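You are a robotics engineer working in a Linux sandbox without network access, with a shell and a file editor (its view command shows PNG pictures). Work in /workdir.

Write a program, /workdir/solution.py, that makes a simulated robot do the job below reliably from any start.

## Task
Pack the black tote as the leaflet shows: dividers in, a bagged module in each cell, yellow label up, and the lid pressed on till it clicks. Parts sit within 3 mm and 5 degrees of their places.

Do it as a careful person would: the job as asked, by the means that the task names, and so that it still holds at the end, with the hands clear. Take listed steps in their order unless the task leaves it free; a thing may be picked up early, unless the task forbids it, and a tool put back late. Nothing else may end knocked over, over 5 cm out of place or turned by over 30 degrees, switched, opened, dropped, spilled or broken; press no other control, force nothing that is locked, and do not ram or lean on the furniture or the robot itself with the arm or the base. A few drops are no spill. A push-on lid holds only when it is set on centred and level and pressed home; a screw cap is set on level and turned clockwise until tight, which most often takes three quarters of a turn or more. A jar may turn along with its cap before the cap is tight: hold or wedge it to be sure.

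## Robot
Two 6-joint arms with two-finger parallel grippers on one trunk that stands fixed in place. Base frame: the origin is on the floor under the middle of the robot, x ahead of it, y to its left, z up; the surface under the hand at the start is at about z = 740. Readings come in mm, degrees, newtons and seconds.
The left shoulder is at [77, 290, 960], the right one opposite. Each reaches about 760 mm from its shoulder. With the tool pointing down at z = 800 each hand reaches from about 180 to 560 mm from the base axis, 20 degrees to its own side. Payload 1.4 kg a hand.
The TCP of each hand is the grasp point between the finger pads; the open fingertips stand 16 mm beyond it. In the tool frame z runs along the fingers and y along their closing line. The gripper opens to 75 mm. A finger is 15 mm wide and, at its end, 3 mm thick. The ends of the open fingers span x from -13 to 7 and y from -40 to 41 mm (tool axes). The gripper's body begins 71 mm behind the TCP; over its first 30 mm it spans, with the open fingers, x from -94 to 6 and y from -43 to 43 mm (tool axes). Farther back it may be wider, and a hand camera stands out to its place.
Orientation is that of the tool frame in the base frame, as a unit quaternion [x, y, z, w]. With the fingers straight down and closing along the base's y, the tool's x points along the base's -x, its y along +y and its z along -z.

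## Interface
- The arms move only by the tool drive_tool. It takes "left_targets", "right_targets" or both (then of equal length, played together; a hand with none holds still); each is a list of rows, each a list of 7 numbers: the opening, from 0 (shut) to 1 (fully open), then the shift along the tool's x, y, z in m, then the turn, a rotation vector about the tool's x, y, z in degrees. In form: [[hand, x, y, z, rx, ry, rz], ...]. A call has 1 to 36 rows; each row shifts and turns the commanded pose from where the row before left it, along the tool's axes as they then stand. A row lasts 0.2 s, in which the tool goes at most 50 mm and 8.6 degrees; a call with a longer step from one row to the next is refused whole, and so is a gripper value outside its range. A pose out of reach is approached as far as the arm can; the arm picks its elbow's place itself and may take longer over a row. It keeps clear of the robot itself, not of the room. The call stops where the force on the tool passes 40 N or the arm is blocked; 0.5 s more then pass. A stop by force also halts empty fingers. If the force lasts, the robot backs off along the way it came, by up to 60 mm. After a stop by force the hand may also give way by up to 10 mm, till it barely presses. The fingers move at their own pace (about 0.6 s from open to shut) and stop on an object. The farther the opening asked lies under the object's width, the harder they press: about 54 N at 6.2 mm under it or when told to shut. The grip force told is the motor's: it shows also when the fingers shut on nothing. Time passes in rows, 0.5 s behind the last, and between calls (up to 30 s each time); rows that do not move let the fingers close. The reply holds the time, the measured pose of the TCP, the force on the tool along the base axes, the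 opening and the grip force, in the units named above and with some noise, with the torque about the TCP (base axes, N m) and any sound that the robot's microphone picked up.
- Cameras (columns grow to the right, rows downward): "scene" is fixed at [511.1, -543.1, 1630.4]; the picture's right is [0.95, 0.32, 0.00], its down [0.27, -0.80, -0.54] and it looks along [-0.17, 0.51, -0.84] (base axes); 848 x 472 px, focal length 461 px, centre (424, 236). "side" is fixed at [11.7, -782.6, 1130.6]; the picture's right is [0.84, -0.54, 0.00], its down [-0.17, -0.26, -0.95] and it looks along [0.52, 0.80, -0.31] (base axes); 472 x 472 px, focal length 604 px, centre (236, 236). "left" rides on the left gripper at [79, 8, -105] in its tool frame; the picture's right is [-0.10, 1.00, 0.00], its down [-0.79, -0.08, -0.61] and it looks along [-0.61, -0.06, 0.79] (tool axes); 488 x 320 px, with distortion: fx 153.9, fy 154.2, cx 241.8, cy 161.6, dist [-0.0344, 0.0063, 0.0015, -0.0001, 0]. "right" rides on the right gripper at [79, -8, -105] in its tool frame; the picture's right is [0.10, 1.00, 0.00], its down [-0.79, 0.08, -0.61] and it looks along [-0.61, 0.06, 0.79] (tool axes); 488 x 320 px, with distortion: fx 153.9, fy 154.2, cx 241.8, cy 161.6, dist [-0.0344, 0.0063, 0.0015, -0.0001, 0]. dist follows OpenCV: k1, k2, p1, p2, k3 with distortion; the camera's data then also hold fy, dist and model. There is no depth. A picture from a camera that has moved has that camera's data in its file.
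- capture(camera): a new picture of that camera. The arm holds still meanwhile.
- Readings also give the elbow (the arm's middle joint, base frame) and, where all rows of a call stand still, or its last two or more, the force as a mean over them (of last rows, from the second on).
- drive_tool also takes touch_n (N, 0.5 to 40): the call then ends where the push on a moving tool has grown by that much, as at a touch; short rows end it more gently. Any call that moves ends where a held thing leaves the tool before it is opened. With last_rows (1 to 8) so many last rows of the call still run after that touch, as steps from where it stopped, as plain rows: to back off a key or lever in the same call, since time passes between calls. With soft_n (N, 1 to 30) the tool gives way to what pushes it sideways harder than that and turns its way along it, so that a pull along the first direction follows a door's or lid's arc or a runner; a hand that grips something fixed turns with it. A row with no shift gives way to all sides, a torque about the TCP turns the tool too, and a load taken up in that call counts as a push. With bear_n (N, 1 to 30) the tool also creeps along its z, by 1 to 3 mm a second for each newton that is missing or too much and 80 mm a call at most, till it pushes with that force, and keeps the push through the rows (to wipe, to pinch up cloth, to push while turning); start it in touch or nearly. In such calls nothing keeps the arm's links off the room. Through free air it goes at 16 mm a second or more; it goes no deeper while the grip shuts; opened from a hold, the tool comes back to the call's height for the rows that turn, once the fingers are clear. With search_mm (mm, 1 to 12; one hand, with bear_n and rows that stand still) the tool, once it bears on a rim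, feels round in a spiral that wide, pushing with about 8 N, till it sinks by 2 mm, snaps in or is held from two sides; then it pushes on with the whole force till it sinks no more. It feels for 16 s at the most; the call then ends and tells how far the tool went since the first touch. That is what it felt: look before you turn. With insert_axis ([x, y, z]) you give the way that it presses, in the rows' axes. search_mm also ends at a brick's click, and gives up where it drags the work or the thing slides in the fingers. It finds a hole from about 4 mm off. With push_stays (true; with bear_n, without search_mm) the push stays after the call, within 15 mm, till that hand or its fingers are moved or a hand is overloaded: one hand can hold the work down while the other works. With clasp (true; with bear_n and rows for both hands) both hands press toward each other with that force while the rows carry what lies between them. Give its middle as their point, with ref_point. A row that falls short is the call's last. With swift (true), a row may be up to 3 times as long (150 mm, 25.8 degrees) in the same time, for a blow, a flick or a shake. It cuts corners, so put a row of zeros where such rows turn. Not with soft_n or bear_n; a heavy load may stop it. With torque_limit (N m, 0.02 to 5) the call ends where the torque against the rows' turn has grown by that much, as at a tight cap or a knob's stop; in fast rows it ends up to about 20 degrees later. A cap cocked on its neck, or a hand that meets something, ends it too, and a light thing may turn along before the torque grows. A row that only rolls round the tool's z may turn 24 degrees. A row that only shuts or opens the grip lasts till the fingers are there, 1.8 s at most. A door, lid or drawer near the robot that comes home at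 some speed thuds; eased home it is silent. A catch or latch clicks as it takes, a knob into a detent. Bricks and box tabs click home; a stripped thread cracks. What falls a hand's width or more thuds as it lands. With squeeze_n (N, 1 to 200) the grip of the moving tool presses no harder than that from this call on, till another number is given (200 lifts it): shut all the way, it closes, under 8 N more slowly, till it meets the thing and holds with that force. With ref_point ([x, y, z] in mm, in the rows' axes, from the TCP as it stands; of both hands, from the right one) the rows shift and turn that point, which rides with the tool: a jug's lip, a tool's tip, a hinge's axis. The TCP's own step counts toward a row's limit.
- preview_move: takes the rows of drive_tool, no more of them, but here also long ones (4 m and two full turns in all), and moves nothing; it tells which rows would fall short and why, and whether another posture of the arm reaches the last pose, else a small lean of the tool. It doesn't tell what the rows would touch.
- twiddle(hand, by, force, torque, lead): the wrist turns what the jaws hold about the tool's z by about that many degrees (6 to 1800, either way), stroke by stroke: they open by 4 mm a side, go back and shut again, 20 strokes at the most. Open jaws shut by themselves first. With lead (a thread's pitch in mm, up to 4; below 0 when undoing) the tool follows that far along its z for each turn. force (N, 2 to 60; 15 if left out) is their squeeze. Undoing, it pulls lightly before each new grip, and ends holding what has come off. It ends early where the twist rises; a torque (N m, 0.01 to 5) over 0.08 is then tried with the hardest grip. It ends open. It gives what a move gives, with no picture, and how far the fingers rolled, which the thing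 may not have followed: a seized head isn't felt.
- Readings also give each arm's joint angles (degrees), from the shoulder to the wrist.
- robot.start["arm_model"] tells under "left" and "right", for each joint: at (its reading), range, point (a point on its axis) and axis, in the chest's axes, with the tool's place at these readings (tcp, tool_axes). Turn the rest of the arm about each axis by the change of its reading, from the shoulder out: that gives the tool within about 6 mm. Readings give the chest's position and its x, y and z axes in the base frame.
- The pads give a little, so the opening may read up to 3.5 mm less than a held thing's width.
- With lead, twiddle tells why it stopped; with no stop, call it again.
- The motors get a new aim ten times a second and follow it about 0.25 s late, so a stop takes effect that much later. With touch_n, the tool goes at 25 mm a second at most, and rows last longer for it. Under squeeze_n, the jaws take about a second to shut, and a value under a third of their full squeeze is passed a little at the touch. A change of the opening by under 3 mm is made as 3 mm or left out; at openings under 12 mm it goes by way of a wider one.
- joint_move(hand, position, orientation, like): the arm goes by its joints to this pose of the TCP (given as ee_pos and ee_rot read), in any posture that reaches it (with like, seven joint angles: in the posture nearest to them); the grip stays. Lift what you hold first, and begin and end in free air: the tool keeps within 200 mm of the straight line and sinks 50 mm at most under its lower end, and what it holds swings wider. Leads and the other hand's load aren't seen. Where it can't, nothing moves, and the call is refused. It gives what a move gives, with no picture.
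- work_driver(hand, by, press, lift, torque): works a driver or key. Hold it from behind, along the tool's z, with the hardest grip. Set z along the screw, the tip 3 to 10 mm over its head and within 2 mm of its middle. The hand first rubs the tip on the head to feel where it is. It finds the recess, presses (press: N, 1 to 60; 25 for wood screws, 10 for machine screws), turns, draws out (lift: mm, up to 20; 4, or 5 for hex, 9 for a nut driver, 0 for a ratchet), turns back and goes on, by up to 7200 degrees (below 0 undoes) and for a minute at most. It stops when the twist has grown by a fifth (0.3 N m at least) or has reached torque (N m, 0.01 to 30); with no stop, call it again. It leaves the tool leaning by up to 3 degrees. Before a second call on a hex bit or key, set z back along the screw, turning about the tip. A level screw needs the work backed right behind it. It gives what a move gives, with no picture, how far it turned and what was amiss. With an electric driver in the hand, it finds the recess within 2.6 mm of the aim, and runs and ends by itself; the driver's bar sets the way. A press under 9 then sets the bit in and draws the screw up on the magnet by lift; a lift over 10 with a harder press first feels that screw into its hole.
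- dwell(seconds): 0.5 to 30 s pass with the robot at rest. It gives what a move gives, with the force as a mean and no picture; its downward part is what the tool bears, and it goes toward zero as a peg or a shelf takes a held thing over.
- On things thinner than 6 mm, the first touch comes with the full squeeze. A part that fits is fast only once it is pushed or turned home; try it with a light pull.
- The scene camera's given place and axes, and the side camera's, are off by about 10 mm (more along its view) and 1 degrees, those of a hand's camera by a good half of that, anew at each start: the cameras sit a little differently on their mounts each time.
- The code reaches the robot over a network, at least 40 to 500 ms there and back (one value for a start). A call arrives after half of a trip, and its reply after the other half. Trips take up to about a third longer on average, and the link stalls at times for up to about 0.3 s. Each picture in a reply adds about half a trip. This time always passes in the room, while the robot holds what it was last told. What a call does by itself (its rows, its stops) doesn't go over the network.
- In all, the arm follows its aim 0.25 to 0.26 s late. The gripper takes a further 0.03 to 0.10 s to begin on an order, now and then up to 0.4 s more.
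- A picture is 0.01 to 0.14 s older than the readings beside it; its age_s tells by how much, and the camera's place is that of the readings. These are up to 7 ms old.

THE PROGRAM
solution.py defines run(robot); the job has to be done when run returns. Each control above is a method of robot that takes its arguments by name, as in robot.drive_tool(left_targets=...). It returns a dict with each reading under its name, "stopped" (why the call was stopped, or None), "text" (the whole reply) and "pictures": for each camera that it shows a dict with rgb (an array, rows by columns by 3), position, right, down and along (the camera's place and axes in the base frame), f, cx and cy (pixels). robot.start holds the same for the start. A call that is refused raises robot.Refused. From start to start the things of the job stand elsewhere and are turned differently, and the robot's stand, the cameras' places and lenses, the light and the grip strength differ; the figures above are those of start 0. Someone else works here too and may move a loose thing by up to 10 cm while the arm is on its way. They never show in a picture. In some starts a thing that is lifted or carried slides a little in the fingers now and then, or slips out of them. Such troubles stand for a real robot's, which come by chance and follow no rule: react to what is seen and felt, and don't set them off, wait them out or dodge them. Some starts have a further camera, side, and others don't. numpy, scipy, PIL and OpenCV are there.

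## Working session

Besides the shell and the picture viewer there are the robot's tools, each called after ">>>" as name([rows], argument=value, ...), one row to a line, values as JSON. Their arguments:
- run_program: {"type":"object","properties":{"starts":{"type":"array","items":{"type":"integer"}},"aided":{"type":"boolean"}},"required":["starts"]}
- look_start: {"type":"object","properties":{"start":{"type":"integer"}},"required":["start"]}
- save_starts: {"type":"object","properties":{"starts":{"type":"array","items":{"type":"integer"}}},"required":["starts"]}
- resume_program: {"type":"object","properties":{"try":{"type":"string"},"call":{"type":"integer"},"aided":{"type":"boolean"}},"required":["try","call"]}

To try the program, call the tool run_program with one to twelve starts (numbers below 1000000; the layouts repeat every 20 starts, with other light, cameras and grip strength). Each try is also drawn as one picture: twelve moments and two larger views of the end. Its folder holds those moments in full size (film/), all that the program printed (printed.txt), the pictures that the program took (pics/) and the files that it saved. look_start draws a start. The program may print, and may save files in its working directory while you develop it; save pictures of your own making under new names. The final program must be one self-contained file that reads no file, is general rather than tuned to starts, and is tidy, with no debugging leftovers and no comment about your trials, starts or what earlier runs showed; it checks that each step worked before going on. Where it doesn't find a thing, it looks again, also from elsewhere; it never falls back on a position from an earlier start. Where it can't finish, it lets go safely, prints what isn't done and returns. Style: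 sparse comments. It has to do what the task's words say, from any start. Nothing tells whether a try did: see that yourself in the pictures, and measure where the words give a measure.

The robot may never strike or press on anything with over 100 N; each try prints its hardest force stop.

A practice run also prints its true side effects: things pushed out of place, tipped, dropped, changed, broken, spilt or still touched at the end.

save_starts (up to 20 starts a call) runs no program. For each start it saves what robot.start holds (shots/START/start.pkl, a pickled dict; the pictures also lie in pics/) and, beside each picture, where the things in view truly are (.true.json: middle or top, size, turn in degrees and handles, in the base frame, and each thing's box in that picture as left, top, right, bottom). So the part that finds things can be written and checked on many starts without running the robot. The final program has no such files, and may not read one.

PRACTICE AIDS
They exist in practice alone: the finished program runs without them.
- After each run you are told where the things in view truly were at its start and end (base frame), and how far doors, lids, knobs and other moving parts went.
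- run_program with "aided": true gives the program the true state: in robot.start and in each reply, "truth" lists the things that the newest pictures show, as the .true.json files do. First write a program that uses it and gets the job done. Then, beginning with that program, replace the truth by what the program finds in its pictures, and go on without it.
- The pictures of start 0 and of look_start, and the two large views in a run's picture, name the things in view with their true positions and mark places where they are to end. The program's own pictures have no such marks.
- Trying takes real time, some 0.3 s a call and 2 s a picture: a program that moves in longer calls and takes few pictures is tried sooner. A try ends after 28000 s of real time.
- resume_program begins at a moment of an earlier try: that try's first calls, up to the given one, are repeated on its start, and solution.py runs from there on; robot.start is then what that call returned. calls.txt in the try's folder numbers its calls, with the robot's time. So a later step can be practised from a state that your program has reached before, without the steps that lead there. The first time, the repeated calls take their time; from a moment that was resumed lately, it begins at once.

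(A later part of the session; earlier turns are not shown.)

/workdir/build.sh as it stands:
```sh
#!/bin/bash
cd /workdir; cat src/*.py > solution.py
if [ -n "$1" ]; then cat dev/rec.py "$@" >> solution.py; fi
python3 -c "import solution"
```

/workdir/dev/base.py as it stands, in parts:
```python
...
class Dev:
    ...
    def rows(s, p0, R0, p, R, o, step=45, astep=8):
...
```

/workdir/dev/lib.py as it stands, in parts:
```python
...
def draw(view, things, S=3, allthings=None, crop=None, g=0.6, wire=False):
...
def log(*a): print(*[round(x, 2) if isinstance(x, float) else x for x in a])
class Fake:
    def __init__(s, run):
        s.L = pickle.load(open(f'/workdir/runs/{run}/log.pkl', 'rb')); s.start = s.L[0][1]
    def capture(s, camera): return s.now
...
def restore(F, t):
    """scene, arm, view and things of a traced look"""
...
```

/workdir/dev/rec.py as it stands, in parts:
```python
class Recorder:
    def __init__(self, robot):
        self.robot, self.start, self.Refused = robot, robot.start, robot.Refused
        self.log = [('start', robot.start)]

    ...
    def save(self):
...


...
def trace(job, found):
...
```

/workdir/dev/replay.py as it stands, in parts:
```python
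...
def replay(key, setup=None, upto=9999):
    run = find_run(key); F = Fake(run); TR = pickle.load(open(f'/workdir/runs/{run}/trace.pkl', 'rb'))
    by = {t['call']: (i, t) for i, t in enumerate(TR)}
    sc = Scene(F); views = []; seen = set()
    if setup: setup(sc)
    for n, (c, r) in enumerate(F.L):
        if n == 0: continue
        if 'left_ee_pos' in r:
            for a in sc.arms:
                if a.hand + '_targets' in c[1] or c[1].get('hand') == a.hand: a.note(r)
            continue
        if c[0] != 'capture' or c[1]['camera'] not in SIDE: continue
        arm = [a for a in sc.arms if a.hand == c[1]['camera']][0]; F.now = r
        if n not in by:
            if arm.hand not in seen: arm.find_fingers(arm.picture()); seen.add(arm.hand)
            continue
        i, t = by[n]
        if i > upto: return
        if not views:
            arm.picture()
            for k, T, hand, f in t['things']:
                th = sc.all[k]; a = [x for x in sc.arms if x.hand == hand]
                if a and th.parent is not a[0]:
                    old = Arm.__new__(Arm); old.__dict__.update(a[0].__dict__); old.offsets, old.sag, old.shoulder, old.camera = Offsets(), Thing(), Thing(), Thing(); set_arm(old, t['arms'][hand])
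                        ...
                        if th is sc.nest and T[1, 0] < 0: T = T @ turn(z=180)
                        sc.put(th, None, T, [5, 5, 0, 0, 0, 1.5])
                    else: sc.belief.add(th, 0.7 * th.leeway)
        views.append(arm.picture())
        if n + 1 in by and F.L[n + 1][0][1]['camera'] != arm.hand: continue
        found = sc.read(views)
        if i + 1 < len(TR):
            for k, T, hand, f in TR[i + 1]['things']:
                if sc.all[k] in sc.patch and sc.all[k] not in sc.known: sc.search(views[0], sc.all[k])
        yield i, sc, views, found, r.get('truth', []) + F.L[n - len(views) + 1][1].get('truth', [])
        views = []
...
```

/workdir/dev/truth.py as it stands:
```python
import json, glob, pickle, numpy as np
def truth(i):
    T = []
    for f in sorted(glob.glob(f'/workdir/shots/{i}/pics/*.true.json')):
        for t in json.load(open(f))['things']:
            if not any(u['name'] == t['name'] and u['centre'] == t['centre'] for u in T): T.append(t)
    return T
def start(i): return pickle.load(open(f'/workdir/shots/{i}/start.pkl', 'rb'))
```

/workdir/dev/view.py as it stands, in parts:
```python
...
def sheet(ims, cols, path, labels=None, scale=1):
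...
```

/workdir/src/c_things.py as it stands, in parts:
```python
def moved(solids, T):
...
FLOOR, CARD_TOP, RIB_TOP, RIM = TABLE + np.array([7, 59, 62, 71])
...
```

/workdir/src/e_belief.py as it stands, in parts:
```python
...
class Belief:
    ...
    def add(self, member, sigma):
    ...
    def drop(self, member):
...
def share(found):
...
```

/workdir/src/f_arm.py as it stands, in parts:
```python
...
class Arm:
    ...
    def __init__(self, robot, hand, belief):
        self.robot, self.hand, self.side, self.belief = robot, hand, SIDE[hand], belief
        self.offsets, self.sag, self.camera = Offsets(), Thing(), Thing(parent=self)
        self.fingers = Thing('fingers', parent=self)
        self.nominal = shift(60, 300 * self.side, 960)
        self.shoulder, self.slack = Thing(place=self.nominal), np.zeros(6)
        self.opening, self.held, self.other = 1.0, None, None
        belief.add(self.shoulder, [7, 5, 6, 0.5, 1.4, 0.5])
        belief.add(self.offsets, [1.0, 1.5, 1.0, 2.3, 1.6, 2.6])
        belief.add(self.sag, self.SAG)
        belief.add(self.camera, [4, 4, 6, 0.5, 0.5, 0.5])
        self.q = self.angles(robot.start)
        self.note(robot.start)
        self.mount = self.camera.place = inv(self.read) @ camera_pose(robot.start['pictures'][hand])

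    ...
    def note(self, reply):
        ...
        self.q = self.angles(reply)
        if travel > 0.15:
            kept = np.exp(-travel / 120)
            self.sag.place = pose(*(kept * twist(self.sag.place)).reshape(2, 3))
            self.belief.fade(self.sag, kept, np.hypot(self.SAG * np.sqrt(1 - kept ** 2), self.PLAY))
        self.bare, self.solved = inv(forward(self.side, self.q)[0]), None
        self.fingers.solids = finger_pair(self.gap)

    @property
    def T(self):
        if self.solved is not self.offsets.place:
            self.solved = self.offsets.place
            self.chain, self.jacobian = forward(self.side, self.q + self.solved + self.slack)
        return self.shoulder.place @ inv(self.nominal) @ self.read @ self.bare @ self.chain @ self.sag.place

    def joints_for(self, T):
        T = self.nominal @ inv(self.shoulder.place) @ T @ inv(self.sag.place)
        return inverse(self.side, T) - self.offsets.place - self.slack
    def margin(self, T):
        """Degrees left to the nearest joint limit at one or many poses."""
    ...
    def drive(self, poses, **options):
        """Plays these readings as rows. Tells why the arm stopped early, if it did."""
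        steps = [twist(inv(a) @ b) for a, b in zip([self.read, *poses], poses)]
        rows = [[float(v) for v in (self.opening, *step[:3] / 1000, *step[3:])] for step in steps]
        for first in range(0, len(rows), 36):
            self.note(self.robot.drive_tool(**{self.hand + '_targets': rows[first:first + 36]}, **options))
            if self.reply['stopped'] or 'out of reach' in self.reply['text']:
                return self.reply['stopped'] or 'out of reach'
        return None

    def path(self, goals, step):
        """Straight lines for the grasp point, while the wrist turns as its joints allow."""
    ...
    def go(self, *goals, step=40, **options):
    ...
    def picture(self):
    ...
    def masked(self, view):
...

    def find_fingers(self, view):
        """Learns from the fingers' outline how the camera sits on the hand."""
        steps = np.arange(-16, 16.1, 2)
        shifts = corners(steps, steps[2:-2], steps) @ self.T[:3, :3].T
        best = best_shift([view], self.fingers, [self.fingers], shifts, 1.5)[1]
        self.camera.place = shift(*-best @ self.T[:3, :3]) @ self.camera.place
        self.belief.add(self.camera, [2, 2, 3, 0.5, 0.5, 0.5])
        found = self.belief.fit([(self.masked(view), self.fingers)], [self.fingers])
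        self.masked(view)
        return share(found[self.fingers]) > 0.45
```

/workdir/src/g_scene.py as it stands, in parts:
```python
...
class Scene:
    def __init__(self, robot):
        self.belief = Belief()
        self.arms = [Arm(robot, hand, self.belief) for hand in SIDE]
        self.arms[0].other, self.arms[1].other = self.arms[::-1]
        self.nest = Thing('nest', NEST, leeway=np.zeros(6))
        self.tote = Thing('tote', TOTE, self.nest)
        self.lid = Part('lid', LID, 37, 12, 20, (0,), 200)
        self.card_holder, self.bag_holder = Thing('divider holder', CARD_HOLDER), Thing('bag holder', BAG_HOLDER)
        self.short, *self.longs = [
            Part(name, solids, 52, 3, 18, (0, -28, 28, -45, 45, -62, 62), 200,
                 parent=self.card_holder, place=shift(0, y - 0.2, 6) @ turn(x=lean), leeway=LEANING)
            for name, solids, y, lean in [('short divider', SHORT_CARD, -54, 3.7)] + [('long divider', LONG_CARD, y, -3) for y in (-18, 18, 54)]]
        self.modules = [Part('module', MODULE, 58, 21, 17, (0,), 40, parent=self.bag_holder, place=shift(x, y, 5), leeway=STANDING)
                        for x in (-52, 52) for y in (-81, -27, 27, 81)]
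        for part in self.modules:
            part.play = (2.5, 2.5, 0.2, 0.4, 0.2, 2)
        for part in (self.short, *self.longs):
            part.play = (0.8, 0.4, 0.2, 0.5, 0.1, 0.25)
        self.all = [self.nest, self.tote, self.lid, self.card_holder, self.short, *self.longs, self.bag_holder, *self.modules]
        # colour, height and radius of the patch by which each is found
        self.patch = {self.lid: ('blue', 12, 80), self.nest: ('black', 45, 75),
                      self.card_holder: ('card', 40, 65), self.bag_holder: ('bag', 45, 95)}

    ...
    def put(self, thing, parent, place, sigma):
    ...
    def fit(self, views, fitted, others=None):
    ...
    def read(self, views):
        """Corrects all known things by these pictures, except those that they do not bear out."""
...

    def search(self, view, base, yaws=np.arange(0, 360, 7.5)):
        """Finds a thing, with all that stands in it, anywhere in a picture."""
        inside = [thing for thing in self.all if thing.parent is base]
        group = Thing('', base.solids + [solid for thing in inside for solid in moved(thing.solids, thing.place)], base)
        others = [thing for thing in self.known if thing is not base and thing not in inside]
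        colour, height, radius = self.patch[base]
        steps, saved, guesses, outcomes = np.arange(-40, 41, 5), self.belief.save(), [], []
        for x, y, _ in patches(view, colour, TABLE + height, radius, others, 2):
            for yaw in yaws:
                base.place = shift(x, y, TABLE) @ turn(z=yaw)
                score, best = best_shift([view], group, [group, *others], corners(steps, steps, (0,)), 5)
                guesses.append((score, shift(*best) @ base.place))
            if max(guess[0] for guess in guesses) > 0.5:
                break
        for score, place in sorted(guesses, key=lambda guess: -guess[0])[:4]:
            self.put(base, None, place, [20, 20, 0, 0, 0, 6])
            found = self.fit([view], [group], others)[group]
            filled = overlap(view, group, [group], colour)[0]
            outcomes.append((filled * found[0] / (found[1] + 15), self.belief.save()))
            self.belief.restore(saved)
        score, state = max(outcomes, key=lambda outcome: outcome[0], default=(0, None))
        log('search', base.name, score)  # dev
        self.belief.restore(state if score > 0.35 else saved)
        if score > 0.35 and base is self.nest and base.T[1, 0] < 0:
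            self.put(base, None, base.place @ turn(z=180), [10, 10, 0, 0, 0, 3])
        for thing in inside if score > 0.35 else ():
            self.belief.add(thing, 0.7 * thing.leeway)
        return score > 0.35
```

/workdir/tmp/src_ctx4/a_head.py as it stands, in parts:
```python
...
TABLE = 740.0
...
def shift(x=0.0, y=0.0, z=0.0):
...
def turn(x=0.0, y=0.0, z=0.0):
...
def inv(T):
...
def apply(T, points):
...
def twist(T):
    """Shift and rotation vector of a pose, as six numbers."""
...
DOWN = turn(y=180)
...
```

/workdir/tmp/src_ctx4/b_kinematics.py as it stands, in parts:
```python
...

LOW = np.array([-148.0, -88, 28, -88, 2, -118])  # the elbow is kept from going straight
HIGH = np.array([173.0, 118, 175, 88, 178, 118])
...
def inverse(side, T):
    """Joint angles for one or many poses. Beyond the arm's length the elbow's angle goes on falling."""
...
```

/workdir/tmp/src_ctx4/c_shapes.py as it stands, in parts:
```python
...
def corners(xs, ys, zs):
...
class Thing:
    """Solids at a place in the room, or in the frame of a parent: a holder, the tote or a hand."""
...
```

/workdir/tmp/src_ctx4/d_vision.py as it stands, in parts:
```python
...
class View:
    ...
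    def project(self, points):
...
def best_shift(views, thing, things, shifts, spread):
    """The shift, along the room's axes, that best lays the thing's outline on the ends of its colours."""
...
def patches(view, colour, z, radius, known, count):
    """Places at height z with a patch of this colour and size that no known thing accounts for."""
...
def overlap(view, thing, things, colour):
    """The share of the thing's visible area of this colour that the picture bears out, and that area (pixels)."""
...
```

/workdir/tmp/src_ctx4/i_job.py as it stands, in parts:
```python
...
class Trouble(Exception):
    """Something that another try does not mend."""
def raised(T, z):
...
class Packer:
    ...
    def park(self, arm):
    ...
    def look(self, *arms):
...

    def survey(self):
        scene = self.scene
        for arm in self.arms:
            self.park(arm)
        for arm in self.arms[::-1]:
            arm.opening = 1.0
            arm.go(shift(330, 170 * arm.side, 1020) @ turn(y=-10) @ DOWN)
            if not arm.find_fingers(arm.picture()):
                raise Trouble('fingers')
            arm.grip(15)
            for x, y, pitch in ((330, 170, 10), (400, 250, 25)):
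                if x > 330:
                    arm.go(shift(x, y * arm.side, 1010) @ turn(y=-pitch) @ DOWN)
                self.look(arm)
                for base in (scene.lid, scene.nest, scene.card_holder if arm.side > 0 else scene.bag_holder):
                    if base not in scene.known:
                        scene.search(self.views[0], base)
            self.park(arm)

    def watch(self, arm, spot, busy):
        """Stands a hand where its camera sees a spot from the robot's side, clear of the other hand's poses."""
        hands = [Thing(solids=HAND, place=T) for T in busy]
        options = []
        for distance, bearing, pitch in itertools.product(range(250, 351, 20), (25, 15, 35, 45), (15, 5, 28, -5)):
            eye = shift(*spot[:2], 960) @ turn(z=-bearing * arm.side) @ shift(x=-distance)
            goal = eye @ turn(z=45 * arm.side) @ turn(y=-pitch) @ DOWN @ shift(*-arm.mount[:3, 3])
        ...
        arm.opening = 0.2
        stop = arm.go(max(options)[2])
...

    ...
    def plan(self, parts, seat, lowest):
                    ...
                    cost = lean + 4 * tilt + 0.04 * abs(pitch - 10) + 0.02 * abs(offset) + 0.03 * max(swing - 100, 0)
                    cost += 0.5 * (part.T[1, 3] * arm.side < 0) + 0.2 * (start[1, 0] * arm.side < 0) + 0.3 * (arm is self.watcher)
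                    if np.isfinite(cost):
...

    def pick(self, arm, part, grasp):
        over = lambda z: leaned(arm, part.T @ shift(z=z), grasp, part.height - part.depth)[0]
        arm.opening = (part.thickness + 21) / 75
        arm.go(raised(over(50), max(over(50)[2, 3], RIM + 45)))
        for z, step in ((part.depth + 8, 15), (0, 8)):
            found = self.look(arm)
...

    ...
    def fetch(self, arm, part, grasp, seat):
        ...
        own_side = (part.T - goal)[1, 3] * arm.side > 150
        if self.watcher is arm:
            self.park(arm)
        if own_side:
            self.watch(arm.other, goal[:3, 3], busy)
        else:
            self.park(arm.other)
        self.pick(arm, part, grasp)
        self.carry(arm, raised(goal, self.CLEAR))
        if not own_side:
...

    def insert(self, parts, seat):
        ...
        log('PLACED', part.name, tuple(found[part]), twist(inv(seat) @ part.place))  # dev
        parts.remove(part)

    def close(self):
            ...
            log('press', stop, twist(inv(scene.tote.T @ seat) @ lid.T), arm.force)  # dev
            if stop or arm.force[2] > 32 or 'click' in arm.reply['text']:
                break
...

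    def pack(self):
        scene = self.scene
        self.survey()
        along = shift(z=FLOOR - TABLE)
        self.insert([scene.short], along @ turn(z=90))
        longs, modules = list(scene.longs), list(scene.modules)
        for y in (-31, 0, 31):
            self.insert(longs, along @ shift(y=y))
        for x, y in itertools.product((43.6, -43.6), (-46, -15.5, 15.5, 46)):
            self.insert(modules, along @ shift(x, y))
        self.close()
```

```bash
cd /workdir && grep -v "^p[0-9] \(search\|at part\)" runs/012_start0/log.txt | cut -c4-130 | awk '{print}' | sed 's/ None//' | head -80
```

```text
plan module right pitch,offset,lean,tilt (35,0,0.00,0.00)
gripped 20.30 31.40 [-1.0 -0.9 0.7] [0.3 0.1 -0.9 0.3 0.2 -0.1]
slid? [-10.3 -0.0 -2.5 -0.0 18.2 0.0] (60,77) (48,60)
home [14.7 30.8 74.7 58.8 89.8 -0.6] inhand [18.7 -7.1 22.5] z 935.70 [-5.1 -1.8 -3.2]
to 45 step 35 [15.2 48.9 46.4 69.7 90.3 0.1] inhand [22.0 -7.1 25.5] z 927.30 [-6.0 -1.7 -2.1]
   dwell [15.2 48.9 46.5 69.8 90.3 0.1] inhand [19.7 -7.5 23.6] z 926.80 [-5.6 -1.6 -2.2]
   zero [15.2 48.9 46.4 69.8 90.3 0.1] inhand [19.8 -7.5 23.7] z 926.90 [-5.4 -1.7 -3.2]
   down [15.2 49.0 46.5 69.2 90.4 0.2] inhand [19.2 -7.8 23.9] z 926.10 [5.8 1.1 0.9]
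   up [15.2 49.2 44.7 70.9 90.3 0.2] inhand [19.4 -7.1 23.7] z 932.90 [-2.7 -1.1 -1.8]
home [15.1 32.0 73.8 59.0 90.3 0.1] inhand [17.1 -6.1 22.6] z 931.30 [3.6 0.3 0.6]
to 36 step 35 [15.1 52.3 39.6 72.5 89.9 0.1] inhand [31.1 -6.4 32.0] z 930.20 [-5.3 -1.6 -2.3]
   dwell [15.0 52.6 39.4 73.3 89.9 0.1] inhand [19.8 -6.5 23.8] z 928.10 [-5.7 -0.7 -2.6]
   zero [15.0 52.6 39.4 73.3 89.9 0.1] inhand [19.9 -6.4 23.8] z 928.10 [-4.7 -0.9 -2.7]
   down [14.9 52.9 40.3 72.4 89.9 0.1] inhand [20.6 -5.7 23.7] z 922.10 [8.5 2.8 1.6]
   up [14.9 52.9 37.9 74.2 89.9 0.1] inhand [19.8 -5.9 23.1] z 932.40 [-7.8 -1.6 -2.6]
home [15.2 32.2 73.4 59.9 90.0 0.0] inhand [4.1 -7.1 15.1] z 931.60 [0.0 -1.0 0.3]
to 31 step 35 [15.0 54.5 35.3 74.3 90.0 0.0] inhand [33.1 -5.7 33.2] z 931.00 [-6.0 -2.0 -1.7]
   dwell [15.0 54.1 35.3 74.9 90.0 0.0] inhand [20.7 -6.4 23.2] z 933.90 [-6.8 -1.9 -1.0]
   zero [15.0 54.1 35.3 74.9 90.0 0.0] inhand [20.7 -6.4 23.2] z 933.90 [-7.5 -2.1 -2.2]
   down [15.0 54.7 36.5 74.0 90.0 0.0] inhand [21.2 -5.9 23.8] z 923.40 [1.8 1.0 1.0]
   up [14.9 55.4 34.6 75.5 90.0 0.0] inhand [21.1 -5.1 23.6] z 926.10 [-4.5 -0.8 -0.7]
home [14.9 31.6 73.8 59.1 89.9 -0.1] inhand [1.6 -4.9 14.4] z 934.30 [4.6 2.3 0.9]
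to 27 step 35 [15.0 55.5 33.6 74.6 90.0 0.0] inhand [34.5 -6.0 32.8] z 930.10 [-6.5 -1.8 -2.7]
   dwell [15.0 56.2 33.0 75.6 90.0 0.0] inhand [21.3 -6.5 24.3] z 927.10 [-4.8 -1.1 -2.6]
   zero [15.0 56.2 33.0 75.6 90.0 0.0] inhand [21.3 -6.5 24.3] z 927.10 [-5.2 -1.0 -2.5]
   down [15.0 56.3 33.6 75.1 89.9 0.0] inhand [21.9 -5.6 24.1] z 922.90 [-7.1 -1.7 -0.6]
   up [15.1 57.5 29.1 78.1 90.0 0.0] inhand [26.3 -7.0 25.9] z 932.90 [-7.4 -1.5 -1.7]
home [15.0 32.3 74.5 59.5 89.9 -0.1] inhand [-11.7 -5.7 3.9] z 926.00 [4.5 2.0 1.3]
to 23 step 35 [14.9 59.0 25.4 78.7 90.0 0.0] inhand [35.5 -5.6 33.1] z 937.10 [-5.5 -1.0 -1.1]
   dwell [15.0 59.0 24.4 77.3 90.0 0.0] inhand [39.7 -6.3 34.8] z 941.90 [-6.4 -0.8 -2.4]
   zero [15.0 59.1 24.0 77.2 90.0 0.0] inhand [27.7 -6.2 25.2] z 944.10 [-5.6 -1.5 -3.5]
   down [15.0 60.0 26.8 78.4 90.0 0.0] inhand [18.7 -5.6 19.6] z 921.70 [6.2 1.2 1.0]
   up [15.0 60.1 21.6 76.8 90.0 0.0] inhand [40.9 -5.5 33.3] z 945.90 [-4.3 -1.5 -2.2]
home [14.8 32.9 73.1 65.7 89.9 -0.1] inhand [-15.8 -5.4 3.8] z 927.50 [2.3 1.1 1.0]
to 19 step 35 [15.2 59.3 25.5 78.8 90.0 0.0] inhand [20.4 -7.7 20.9] z 933.80 [-4.8 -0.8 -2.6]
   dwell [15.1 58.7 24.7 77.5 89.9 0.0] inhand [27.2 -7.0 25.0] z 943.50 [-5.2 -1.8 -2.3]
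   zero [15.1 58.7 24.7 77.5 89.9 0.0] inhand [27.3 -7.0 24.9] z 943.50 [-6.1 -2.0 -2.9]
   down [15.2 59.1 28.4 78.0 90.0 0.0] inhand [15.6 -7.4 17.2] z 922.60 [0.8 -0.4 -0.3]
   up [15.2 59.6 21.5 77.6 89.9 0.0] inhand [40.7 -8.0 33.5] z 951.10 [-5.0 -1.1 -1.4]
home [15.0 33.2 73.9 64.4 90.0 -0.1] inhand [-11.5 -6.2 7.1] z 922.30 [3.4 0.6 1.0]
to 45 step 12 [15.1 47.9 46.2 69.2 90.0 0.0] inhand [19.6 -6.9 24.3] z 936.90 [5.6 1.5 1.6]
   dwell [15.0 47.9 46.5 69.1 90.0 0.0] inhand [19.4 -5.9 24.3] z 934.80 [1.8 1.0 -0.4]
   zero [15.0 47.9 46.5 69.1 90.0 0.0] inhand [19.4 -5.9 24.3] z 934.80 [2.0 0.1 0.3]
   down [15.0 47.9 47.9 68.2 90.0 0.0] inhand [19.4 -6.5 24.3] z 928.70 [2.5 0.1 0.8]
   up [14.9 47.7 46.0 69.6 90.0 0.0] inhand [19.4 -5.6 23.9] z 938.40 [-1.6 -0.4 -1.8]
home [15.1 31.7 74.1 59.0 90.0 0.0] inhand [18.7 -7.2 23.4] z 932.50 [4.2 1.5 0.1]
to 36 step 12 [14.9 52.5 39.4 73.0 90.0 0.0] inhand [20.3 -5.1 23.4] z 928.90 [-6.9 -1.9 -2.8]
   dwell [15.0 52.5 39.2 73.1 90.0 0.0] inhand [20.1 -6.1 23.9] z 930.40 [-2.2 -0.7 -0.8]
   zero [15.0 52.5 39.1 73.1 90.0 0.0] inhand [20.1 -6.1 23.9] z 930.40 [-2.5 -0.2 -0.2]
   down [15.0 52.7 40.7 72.1 90.0 0.0] inhand [20.5 -5.6 24.4] z 921.70 [3.4 0.6 1.5]
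   up [14.9 52.6 38.2 73.8 90.0 0.0] inhand [20.3 -5.8 23.4] z 934.00 [-1.9 0.1 -2.2]
home [15.1 31.9 73.7 59.8 90.0 0.0] inhand [5.1 -6.6 15.9] z 932.70 [4.3 0.2 1.2]
to 31 step 12 [15.1 54.6 35.8 74.4 90.1 0.0] inhand [27.9 -6.2 29.2] z 927.50 [-1.5 -0.5 -0.9]
   dwell [15.0 54.7 35.2 74.9 90.0 0.0] inhand [20.6 -5.9 22.9] z 929.50 [-6.5 -1.5 -1.6]
   zero [15.0 54.7 35.1 74.9 90.0 0.0] inhand [20.6 -5.9 22.9] z 929.50 [-6.6 -1.4 -2.7]
   down [14.9 55.1 35.7 74.4 90.0 0.0] inhand [21.4 -5.8 23.9] z 924.60 [1.8 0.2 1.0]
   up [15.0 55.9 33.2 76.1 90.0 0.0] inhand [21.3 -6.1 23.9] z 928.60 [-3.5 -2.1 -1.6]
home [15.0 32.3 73.5 59.9 90.0 0.0] inhand [-1.6 -6.3 11.1] z 930.40 [3.4 2.2 0.2]
to 27 step 12 [15.0 55.5 32.9 75.2 90.0 0.0] inhand [34.3 -6.2 33.0] z 933.40 [-5.6 -1.8 -2.6]
   dwell [15.0 55.5 32.8 75.7 90.0 0.0] inhand [21.6 -6.1 23.4] z 933.50 [-6.3 -1.3 -2.7]
   zero [15.0 55.5 32.8 75.7 90.0 0.0] inhand [21.8 -6.1 23.5] z 933.60 [-6.3 -1.1 -1.8]
   down [15.0 56.2 34.3 74.7 90.0 0.0] inhand [22.2 -6.8 24.5] z 921.40 [1.8 0.6 -0.1]
   up [15.0 56.2 31.2 76.9 90.0 0.0] inhand [22.5 -6.8 23.7] z 934.90 [-5.6 -1.7 -1.9]
home [14.9 32.5 74.2 59.5 90.0 0.0] inhand [-8.9 -6.0 6.0] z 925.70 [5.5 1.5 0.6]
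to 23 step 12 [14.9 59.6 23.8 79.6 90.1 0.0] inhand [40.5 -5.0 35.3] z 938.60 [-1.4 0.2 -0.7]
   dwell [15.0 60.3 24.9 77.5 90.0 0.0] inhand [29.8 -6.2 27.2] z 928.80 [-4.4 -1.3 -3.0]
   zero [15.0 60.3 24.5 77.4 90.0 0.0] inhand [28.3 -7.1 25.6] z 931.10 [-3.7 -1.2 -2.1]
   down [15.1 59.9 27.2 78.5 90.0 0.0] inhand [16.8 -7.0 17.4] z 921.00 [5.8 0.9 1.0]
   up [15.0 60.7 20.6 76.9 90.0 0.0] inhand [41.4 -5.7 33.4] z 946.40 [-5.2 -1.7 -1.4]
home [15.0 32.5 73.5 66.3 90.1 0.1] inhand [-15.4 -6.1 3.2] z 929.10 [4.1 1.6 0.3]
to 19 step 12 [15.2 60.0 23.3 79.5 90.1 -0.1] inhand [42.9 -7.5 36.6] z 937.60 [-4.5 -1.2 -1.8]
   dwell [15.2 60.7 23.7 76.9 90.1 0.0] inhand [33.0 -7.4 29.2] z 931.20 [-3.6 -1.4 -2.1]
   zero [15.2 60.7 23.2 76.9 90.1 0.0] inhand [29.2 -7.3 25.2] z 933.40 [-2.8 -2.1 -3.0]
   down [15.2 59.7 27.0 78.2 90.2 0.0] inhand [15.7 -7.7 16.4] z 923.90 [6.2 0.8 0.6]
   up [15.2 61.2 20.1 76.5 90.1 0.0] inhand [42.9 -8.0 33.3] z 945.10 [-5.3 -1.8 -3.0]
```

```bash
cd /workdir
python3 - <<'E'
def sub(f, a, b):
    s = open(f).read(); assert s.count(a) == 1, (f, a, s.count(a)); open(f, 'w').write(s.replace(a, b))
sub('src/b_kinematics.py', "-88, 28, -88", "-88, 31, -88")
sub('src/f_arm.py', """        for first in range(0, len(rows), 36):
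            self.note(self.robot.drive_tool(**{self.hand + '_targets': rows[first:first + 36]}, **options))
            if self.reply['stopped'] or 'out of reach' in self.reply['text']:
                return self.reply['stopped'] or 'out of reach'
        return None
""", """        elbow = self.q[2]
        for first in range(0, len(rows), 36):
            reply = self.robot.drive_tool(**{self.hand + '_targets': rows[first:first + 36]}, **options)
            self.note(reply)
            self.clicked |= 'click' in reply['text']
            if reply['stopped'] or 'out of reach' in reply['text']:
                break
        # to and from a stretched arm, the hand takes longer to get where it is read
        if min(elbow, self.q[2]) < 50 and abs(elbow - self.q[2]) > 5:
            self.note(self.robot.dwell(seconds=1))
        return reply['stopped'] or 'out of reach' in reply['text']
""")
sub('src/f_arm.py', "self.opening, self.held, self.other = 1.0, None, None", "self.opening, self.held, self.other, self.clicked = 1.0, None, None, False")
s = open('src/g_scene.py').read()
i = s.index("    def search(self")
s = s[:i] + '''    def contents(self, base):
        return [thing for thing in self.all if thing.parent is base]

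    def forget(self, thing):
        for member in {thing, *self.contents(thing)} & set(self.belief.members):
            self.belief.drop(member)

    def search(self, view, base, yaws=np.arange(0, 360, 7.5)):
        """Looks for a thing, with all that stands in it, anywhere in a picture. Gives its likeliest spot, if any."""
        inside, others = self.contents(base), self.known
        group = Thing('', base.solids + [solid for thing in inside for solid in moved(thing.solids, thing.place)], base)
        colour = self.colours[base]
        points = np.vstack([solid.points for solid in group.solids if solid.colour == colour])
        middle, radius = points.mean(0), np.sqrt(points[:, :2].var(0).sum())
        spots = patches(view, colour, TABLE + middle[2], max(40, 0.75 * radius), others, 2)
        steps, saved, guesses, outcomes = np.arange(-55, 56, 5), self.belief.save(), [], []
        for spot in spots:
            for yaw in yaws:
                base.place = shift(*spot) @ turn(z=yaw) @ shift(*-middle)
                score, best = best_shift([view], group, [group, *others], corners(steps, steps, (0,)), 5)
                guesses.append((score, shift(*best) @ base.place))
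            if max(guess[0] for guess in guesses) > 0.5:
                break
        for _, place in sorted(guesses, key=lambda guess: -guess[0])[:4]:
            self.put(base, None, place, [20, 20, 0, 0, 0, 6])
            found = self.fit([view], [group], others)[group]
            filled = overlap(view, group, [group], colour)[0]
            framed = (np.abs(view.project(apply(base.T, points)) - view.size / 2) < view.size / 2).all(1).mean()
            outcomes.append((filled * found[0] / (found[1] + 15), framed, apply(base.T, middle), self.belief.save()))
            self.belief.restore(saved)
        if not outcomes:
            return None
        score, framed, spot, state = max(outcomes, key=lambda outcome: outcome[0])
        log('search', base.name, score, framed, spot)  # dev
        if score > 0.45 and framed > 0.95:
            self.belief.restore(state)
            if base is self.nest and base.T[1, 0] < 0:
                self.put(base, None, base.place @ turn(z=180), [10, 10, 0, 0, 0, 3])
            for thing in inside:
                self.belief.add(thing, 0.7 * thing.leeway)
        return spot if score > 0.2 else None
'''
a = s.index("        # colour, height and radius"); b = s.index("    @property\n    def known")
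s = s[:a] + "        self.colours = {self.lid: 'blue', self.nest: 'black', self.card_holder: 'card', self.bag_holder: 'bag'}\n\n" + s[b:]
s = s.replace("        for part in (self.short, *self.longs):\n", "        self.lid.play = (1, 1, 3, 1.5, 1, 1)\n        for part in (self.short, *self.longs):\n")
open('src/g_scene.py', 'w').write(s)

s = open('src/i_job.py').read()
a = s.index("    def survey(self):"); b = s.index("    def watch(self")
s = s[:a] + '''    def viewpoints(self, spot):
        """Hands and poses from which a camera looks down on a spot, the best first."""
        options = []
        for arm, swing in itertools.product(self.arms, (0, 35, -35)):
            heading = np.degrees(np.arctan2(spot[1] - 300 * arm.side, spot[0] - 60)) + swing
            for pitch in range(-8, 40, 4):
                eye = shift(*spot[:2], TABLE + 360) @ turn(z=heading) @ shift(x=-330 * np.tan(np.radians(pitch + 17)))
                goal = eye @ turn(y=-pitch) @ DOWN @ shift(*-arm.mount[:3, 3])
                if arm.margin(goal) > 12 and not arm.held:
                    options.append((pitch + abs(swing) - 0.05 * spot[1] * arm.side, len(options), arm, goal))
                    break
        return [option[2:] for option in sorted(options)]

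    def visit(self, arm, goal):
        self.park(arm.other)
        arm.opening = 0.2
        arm.go(raised(arm.T, max(arm.T[2, 3], 930)), goal)
        self.watcher = None
        return self.look(arm)

    def find(self, base, spot):
        """Searches for a thing that stands on the table: about this spot first, then all over."""
        self.scene.forget(base)
        for k, start in enumerate([spot, spot, (430, 0), (430, 260), (430, -260), (260, 0), (300, 330), (300, -330)]):
            for _ in range(2):
                options = [] if start is None else self.viewpoints(start)
                if options:
                    self.visit(*options[k % 2 % len(options)])
                    start = self.scene.search(self.views[0], base)
                if base in self.scene.known:
                    return
        raise Trouble(f'the {base.name} is not to be seen')

    def survey(self):
        scene = self.scene
        for arm in self.arms:
            self.park(arm)
            if not arm.find_fingers(arm.picture()):
                raise Trouble('fingers')
        self.find(scene.nest, (480, -20))
        x, y = scene.nest.T[:2, 3]
        for base, spot in (scene.lid, (x - 180, y - 10)), (scene.bag_holder, (x - 50, y - 280)), (scene.card_holder, (x - 30, y + 270)):
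            self.find(base, spot)

''' + s[b:]
s = s.replace("""        arm.go(raised(over(50), max(over(50)[2, 3], RIM + 45)))
""", """        arm.go(raised(arm.T, max(arm.T[2, 3], RIM + 45)), raised(over(50), max(over(50)[2, 3], RIM + 45)))
        meanwhile()
""").replace("def pick(self, arm, part, grasp):", "def pick(self, arm, part, grasp, meanwhile=lambda: None):")
s = s.replace("""        if own_side:
            self.watch(arm.other, goal[:3, 3], busy)
        else:
            self.park(arm.other)
        self.pick(arm, part, grasp)
""", """        if not own_side or self.watcher is None:
            self.park(arm.other)
        self.pick(arm, part, grasp, lambda: own_side and self.watch(arm.other, goal[:3, 3], busy))
""")
s = s.replace("""        if self.watcher is arm:
            self.park(arm)
""", """        if self.watcher is arm:
            self.park(arm.other)
            self.park(arm)
""")
s = s.replace("cost += 0.5 * (part.T[1, 3]", "cost += 0.15 * max(0, 45 - arm.joints_for(end)[2]) + 0.5 * (part.T[1, 3]")
s = s.replace("'click' in arm.reply['text']", "arm.clicked")
a = s.index("    def pack(self):")
s = s[:a] + '''    def pack(self):
        scene, floor = self.scene, shift(z=FLOOR - TABLE)
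        steps = [([scene.short], floor @ turn(z=90))] + [(scene.longs, floor @ shift(y=y)) for y in (-31, 0, 31)]
        steps += [(scene.modules, floor @ shift(x, y)) for x in (43.8, -43.8) for y in (-46, -15.5, 15.5, 46)]
        if not scene.known:
            self.survey()
        for parts, seat in steps[len(scene.contents(scene.tote)):]:
            self.insert([part for part in parts if part.parent is not scene.tote], seat)
            snapshot(self)  # dev
        self.close()
'''
s = s.replace("        parts.remove(part)\n", "")
open('src/i_job.py', 'w').write(s)
sub('dev/replay.py', "sc.patch", "sc.colours")
E
cat >> dev/rec.py <<'E'


SNAPS = {}


def registry(sc):
    return sc.all + [x for a in sc.arms for x in (a, a.shoulder, a.offsets, a.sag, a.camera)] + [None]


def snapshot(job):
    import pickle
    sc = job.scene; R = registry(sc)
    reply = job.robot.dwell(seconds=0.5)
    for a in sc.arms: a.note(reply)
    n = job.robot.base + len(job.robot.log) - 1
    SNAPS[n] = dict(things={i: (x.place, R.index(x.parent) if hasattr(x, 'parent') else None, getattr(x, 'leeway', None)) for i, x in enumerate(R) if hasattr(x, 'place')},
                    members=[R.index(m) for m in sc.belief.members], cov=sc.belief.cov.copy(), watcher=R.index(job.watcher), t=reply['t'],
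                    arms=[(a.opening, R.index(a.held), a.slack.copy()) for a in sc.arms])
    log('SNAP', n, reply['t'])
    pickle.dump(SNAPS, open('snaps.pkl', 'wb'))


def resumed(robot, run):
    """A Packer in the state that an earlier try had at this moment."""
    import pickle
    now = robot.start
    n, S = min(pickle.load(open(f'/workdir/runs/{run}/snaps.pkl', 'rb')).items(), key=lambda kv: abs(kv[1]['t'] - now['t']))
    robot.start = pickle.load(open(f'/workdir/runs/{run}/log.pkl', 'rb'))[0][1]
    robot.log = [('start', robot.start), (('dwell', {}), now)]; robot.base = n - 1
    job = Packer(robot); sc = job.scene; R = registry(sc)
    for a in sc.arms: a.note(now)
    for i, (place, parent, leeway) in S['things'].items():
        R[i].place = place
        if parent is not None: R[i].parent, R[i].leeway = R[parent], leeway
    sc.belief.members, sc.belief.cov, job.watcher = [R[i] for i in S['members']], S['cov'], R[S['watcher']]
    for a, (o, h, s) in zip(sc.arms, S['arms']): a.opening, a.held, a.slack, a.solved = o, R[h], s, None
    return job
E
sed -i "s/        self.log = \[('start', robot.start)\]/        self.log, self.base = [('start', robot.start)], 0/" dev/rec.py
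cat > dev/m_try.py <<'E'


def run(robot):
    robot = Recorder(robot)
    job = resumed(robot, open('/workdir/tmp/from').read().strip()) if robot.start['t'] > 1 else Packer(robot)
    try:
        job.pack()
    except Exception as e:
        import traceback
        print(repr(e)[:200]); log(traceback.format_exc()[-900:])
        robot.dwell(seconds=1); job.look(*job.arms); robot.capture(camera='scene')
    robot.save()
E
./build.sh dev/m_try.py; python3 - <<'E'
import sys; sys.path.insert(0,'/workdir/dev')
from lib import *
for s in range(20):
    tr=truth(s); g=lambda n:[x for x in tr if n in x['name']][0]
    t=np.array(g('black tote')['centre'])
    print(s,t[:2],*[(np.array(g(n)['centre'])-t)[:2].astype(int).tolist()+[g(n)['yaw']] for n in ('lid','bag holder','divider holder')])
E
```

```text
0 [480. -20.] [-179, -38, -95.0] [-53, -289, -73.0] [-9, 271, -126.0]
1 [ 430. -120.] [-187, -30, -90.0] [-75, -303, -74.0] [-54, 302, -100.0]
2 [480.  30.] [-161, 60, 89.0] [-98, -295, -94.0] [-98, 296, -83.0]
3 [430. -70.] [-183, -36, -97.0] [-84, -279, -82.0] [-28, 321, -88.0]
4 [480. -20.] [-174, -48, -91.0] [-58, -286, -85.0] [-181, 215, -82.0]Traceback (most recent call last):
  File "<stdin>", line 5, in <module>
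  File "<stdin>", line 4, in <lambda>
IndexError: list index out of range
```

```bash
cd /workdir && python3 - <<'E'
def sub(f, a, b):
    s = open(f).read(); assert s.count(a) == 1, (f, a, s.count(a)); open(f, 'w').write(s.replace(a, b))
sub('src/i_job.py', """            self.park(arm)
            if not arm.find_fingers(arm.picture()):
                raise Trouble('fingers')
""", """            for x, y, pitch in (0, 0, 0), (330, 200, 10), (380, 300, -15):
                if x:
                    arm.go(shift(x, y * arm.side, 1000) @ turn(y=-pitch) @ DOWN)
                if arm.find_fingers(arm.picture()):
                    break
            else:
                raise Trouble(f'the {arm.hand} camera does not show its fingers')
""")
sub('src/f_arm.py', """        steps = np.arange(-16, 16.1, 2)
""", """        steps = np.arange(-16, 16.1, 2)
        self.camera.place = self.mount
""")
E
./build.sh dev/m_try.py; python3 - <<'E'
import sys; sys.path.insert(0,'/workdir/dev')
from lib import *
for s in range(20):
    class R: start=start(s)
    R.capture=lambda camera: R.start
    sc=Scene(R); out=[]
    for a in sc.arms:
        ok=a.find_fingers(a.picture()); f=sc.belief.fit([(a.picture(),a.fingers)],[a.fingers])[a.fingers]
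        out+=[ok,tuple(map(int,f)),twist(inv(a.mount)@a.camera.place)[:3].round(1)]
    print(s,*out)
E
```

```text
0 True (43, 95) [-1.9  1.  -1.1] True (64, 106) [2.1 0.3 4. ]
1 True (52, 104) [-3.3  2.   4.5] True (75, 102) [-3.8  0.6  1.9]
2 True (78, 108) [ 2.  -2.5  6.9] True (69, 99) [-0.4 -0.6 -0.5]
3 True (70, 102) [ 1.9 -1.4  0.4] True (80, 106) [-2.9  2.3  8.7]
4 True (68, 92) [-0.5 -0.7 -5.1] True (66, 100) [-0.8  1.8  2.4]
5 True (90, 92) [ 1.9 -2.2 -5. ] True (83, 113) [-0.2 -2.7  9.3]
6 True (77, 102) [ 0.2 -9.3 -1.4] True (74, 99) [ 0.3 -1.1  0.2]
7 True (63, 91) [-5.1 -3.  -7.2] True (61, 111) [-3.8 -3.8  6.9]
8 True (72, 103) [4.9 1.1 3.4] True (57, 95) [-5.2 -3.5 -4.3]
9 True (68, 97) [-2.  -2.6 -1.3] True (82, 96) [-3.1 -1.2 -0.6]
10 True (63, 97) [-0.6 -3.8 -1.8] True (64, 94) [ 6.  -1.8 -3.4]
11 True (77, 109) [-3.2 -0.7  6.7] True (72, 94) [-1.9 -2.4 -2. ]
12 True (66, 102) [7.  5.9 6.3] True (75, 97) [-4.   1.8 -1.5]
13 True (75, 113) [-1.9 -2.1  9.3] True (77, 102) [-2.4 -0.5  0.3]
14 True (93, 96) [-0.  -4.3 -3.3] True (58, 116) [ 2.2 -3.5 10.6]
15 True (68, 99) [6.1 2.2 3. ] True (89, 107) [ 3.2 -0.4  6.4]
16 True (80, 104) [ 4.1 -1.2  1. ] True (77, 111) [ 2.3 -5.3  7.1]
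17 True (76, 82) [ -2.7   0.9 -18.7] True (39, 79) [ -0.    0.3 -23. ]
18 True (106, 110) [ 4.9 -2.5  7.9] True (57, 104) [0.  0.7 4.7]
19 True (63, 104) [ 2.1 -1.   2.6] True (54, 100) [-0.5  2.9  2. ]
```

```bash
cd /workdir && python3 - <<'E'
import sys; sys.path.insert(0,'/workdir/dev')
from lib import *
ims=[]
for s in (17,0):
    class R: start=start(s)
    R.capture=lambda camera: R.start
    sc=Scene(R)
    for a in sc.arms:
        ok=a.find_fingers(a.picture()); print(a.gap, twist(inv(a.mount)@a.camera.place), a.mount[:3,3])
        ims.append(draw(a.picture(),[a.fingers],3,crop=(100,110,390,290)))
sheet(ims,2,'tmp/a.png',[17,17,0,0])
for r in ('011_start0',):
    TR=pickle.load(open(f'runs/{r}/trace.pkl','rb')); F=Fake(r); sc=Scene(F)
    for a in sc.arms: print(twist(inv(a.mount)@TR[-1]['arms'][a.hand][0]))
E
head -12 runs/006_start17/log.txt 2>/dev/null || ls runs/006_start17
```

```text
75.0 [ -2.64   0.7  -18.31  -0.14   0.04  -0.05] [  76.27    7.62 -100.92]
75.0 [ -0.13   0.04 -22.37  -0.25   0.11  -0.03] [  79.38   -8.62 -104.59]
74.9 [-1.88  0.93 -0.96 -0.11  0.02  0.01] [  79.21    7.4  -104.82]
74.9 [ 2.05  0.05  4.74 -0.08 -0.05 -0.27] [  79.49   -7.05 -104.96]
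[-0.26  0.97 -1.05 -0.18 -0.68 -0.26]
[ 2.44  1.29  0.43 -0.13  0.13 -0.14]
calls.txt
film
film.png
log.pkl
pics
printed.txt
solution.py
```

View /workdir/tmp/a.png

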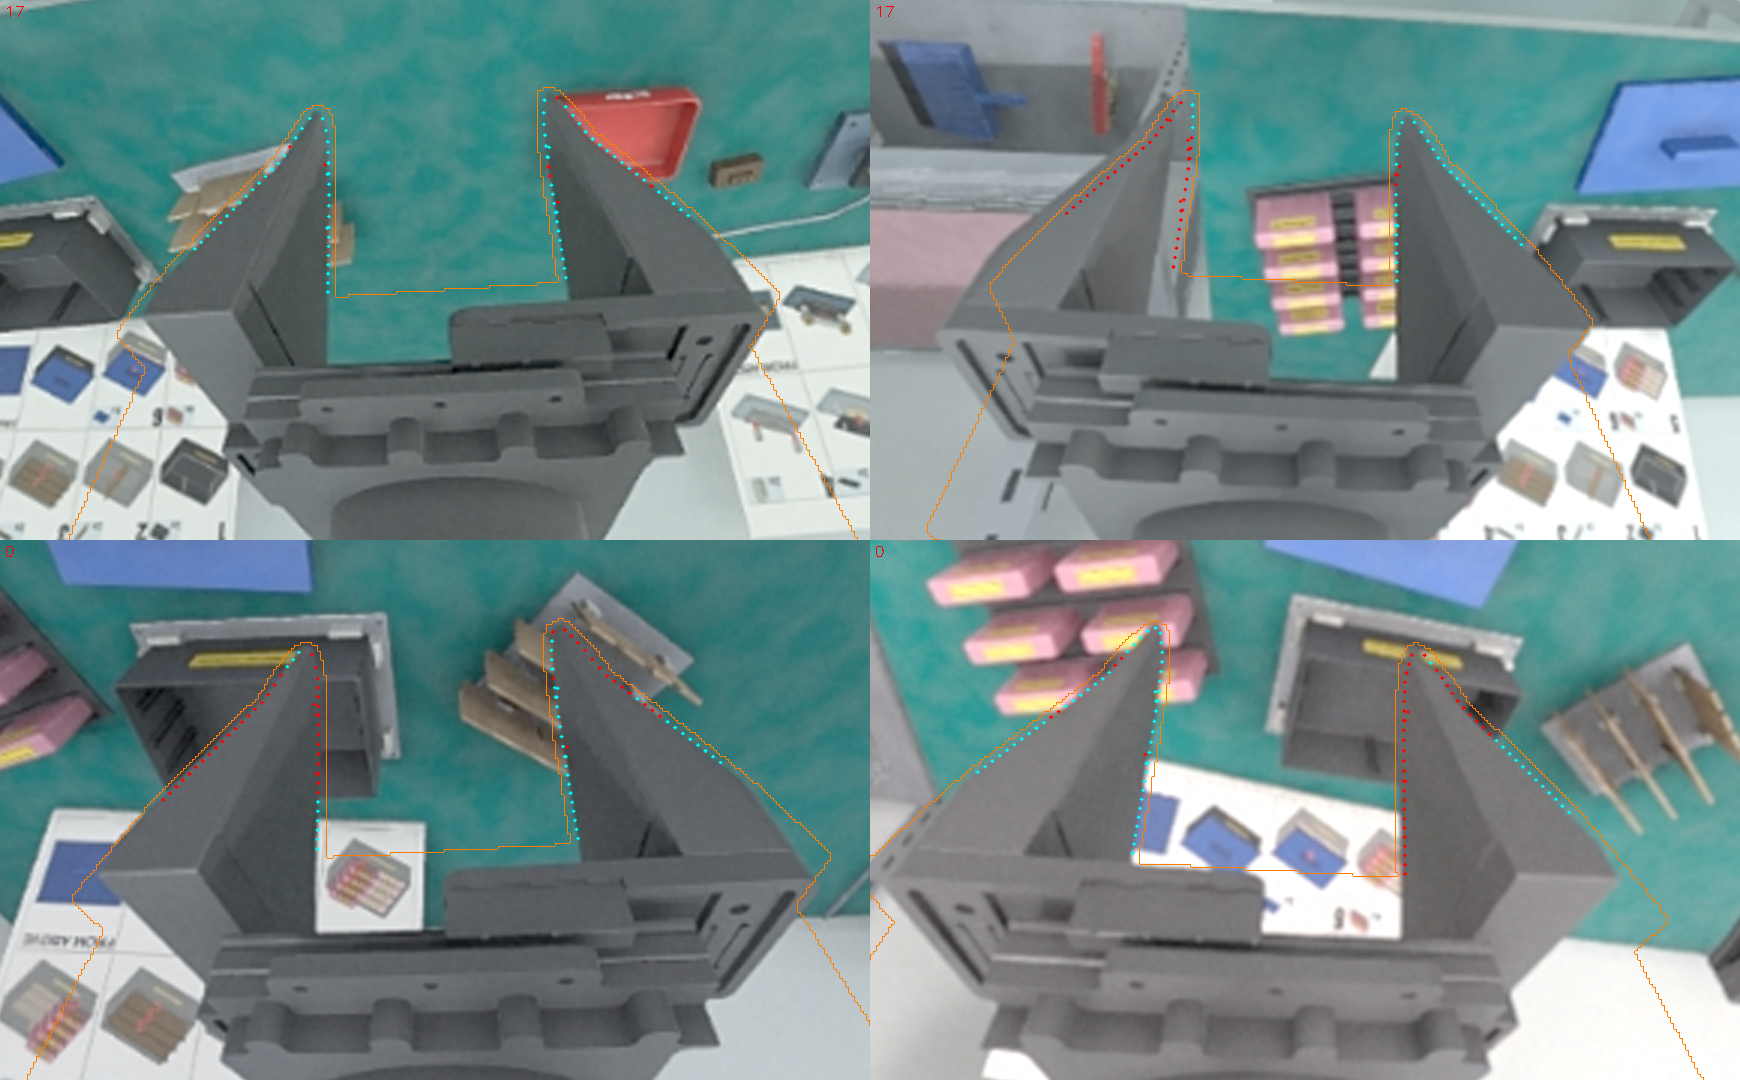

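```bash
cd /workdir && python3 - <<'E'
def sub(f, a, b):
    s = open(f).read(); assert s.count(a) == 1, (f, a, s.count(a)); open(f, 'w').write(s.replace(a, b))
s = open('src/f_arm.py').read()
s = s[:s.index("    def find_fingers")] + '''    def find_fingers(self, views):
        """Learns from the fingers' outline, before any backgrounds, how the camera sits on the hand."""
        self.camera.place = self.mount
        across, axes = np.arange(-12, 12.1, 2), self.camera.T[:3, :3]
        shifts = corners(across, across, np.arange(-27, 27.1, 3)) @ axes.T
        best = best_shift([self.masked(view) for view in views], self.fingers, [self.fingers], shifts, 1.5)[1]
        self.camera.place = self.mount @ shift(*-best @ axes)
        self.belief.add(self.camera, [2, 2, 4, 0.5, 0.5, 0.5])
        found = self.belief.fit([(self.masked(view), self.fingers) for view in views], [self.fingers])
        log('fingers', tuple(found[self.fingers]), twist(inv(self.mount) @ self.camera.place))  # dev
        return share(found[self.fingers]) > 0.55
'''
open('src/f_arm.py', 'w').write(s)
s = open('src/i_job.py').read()
a = s.index("            for x, y, pitch in (0, 0, 0)"); b = s.index("            else:\n                raise Trouble(f'the {arm.hand} camera")
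s = s[:a] + """            views = []
            for x, y, yaw in (260, 200, 0), (230, 300, 35), (300, 230, -25), (220, 330, 10):
                arm.go(shift(x, y * arm.side, 950) @ turn(z=yaw * arm.side) @ turn(y=15) @ DOWN)
                views.append(arm.picture())
                if len(views) > 1 and arm.find_fingers(views):
                    break
""" + s[b:]
open('src/i_job.py', 'w').write(s)
sub('dev/replay.py', "            if arm.hand not in seen: arm.find_fingers(arm.picture()); seen.add(arm.hand)\n", """            if not sc.known:
                seen.setdefault(arm.hand, []).append(arm.picture())
                if len(seen[arm.hand]) > 1: arm.find_fingers(seen[arm.hand])
""")
sub('dev/replay.py', "seen = set()", "seen = {}")
E
./build.sh dev/m_try.py; python3 - <<'E'
import sys; sys.path.insert(0,'/workdir/dev')
from lib import *
for x, y, yaw in (260, 200, 0), (230, 300, 35), (300, 230, -25), (220, 330, 10):
    print(inverse(1, shift(x, y, 950) @ turn(z=yaw) @ turn(y=15) @ DOWN))
print(inverse(1,shift(220, 400, 980) @ DOWN))
E
```

```text
[ 19.3   11.58 103.07  79.54  85.09  18.69]
[-11.55  -0.85 116.71  77.95  84.09  22.73]
[18.49 18.71 94.01 82.18 91.68 -6.29]
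[-10.41   0.2  115.75  79.05  90.11  -0.39]
[-26.11  -9.82 113.55  76.28  90.   -26.11]
```

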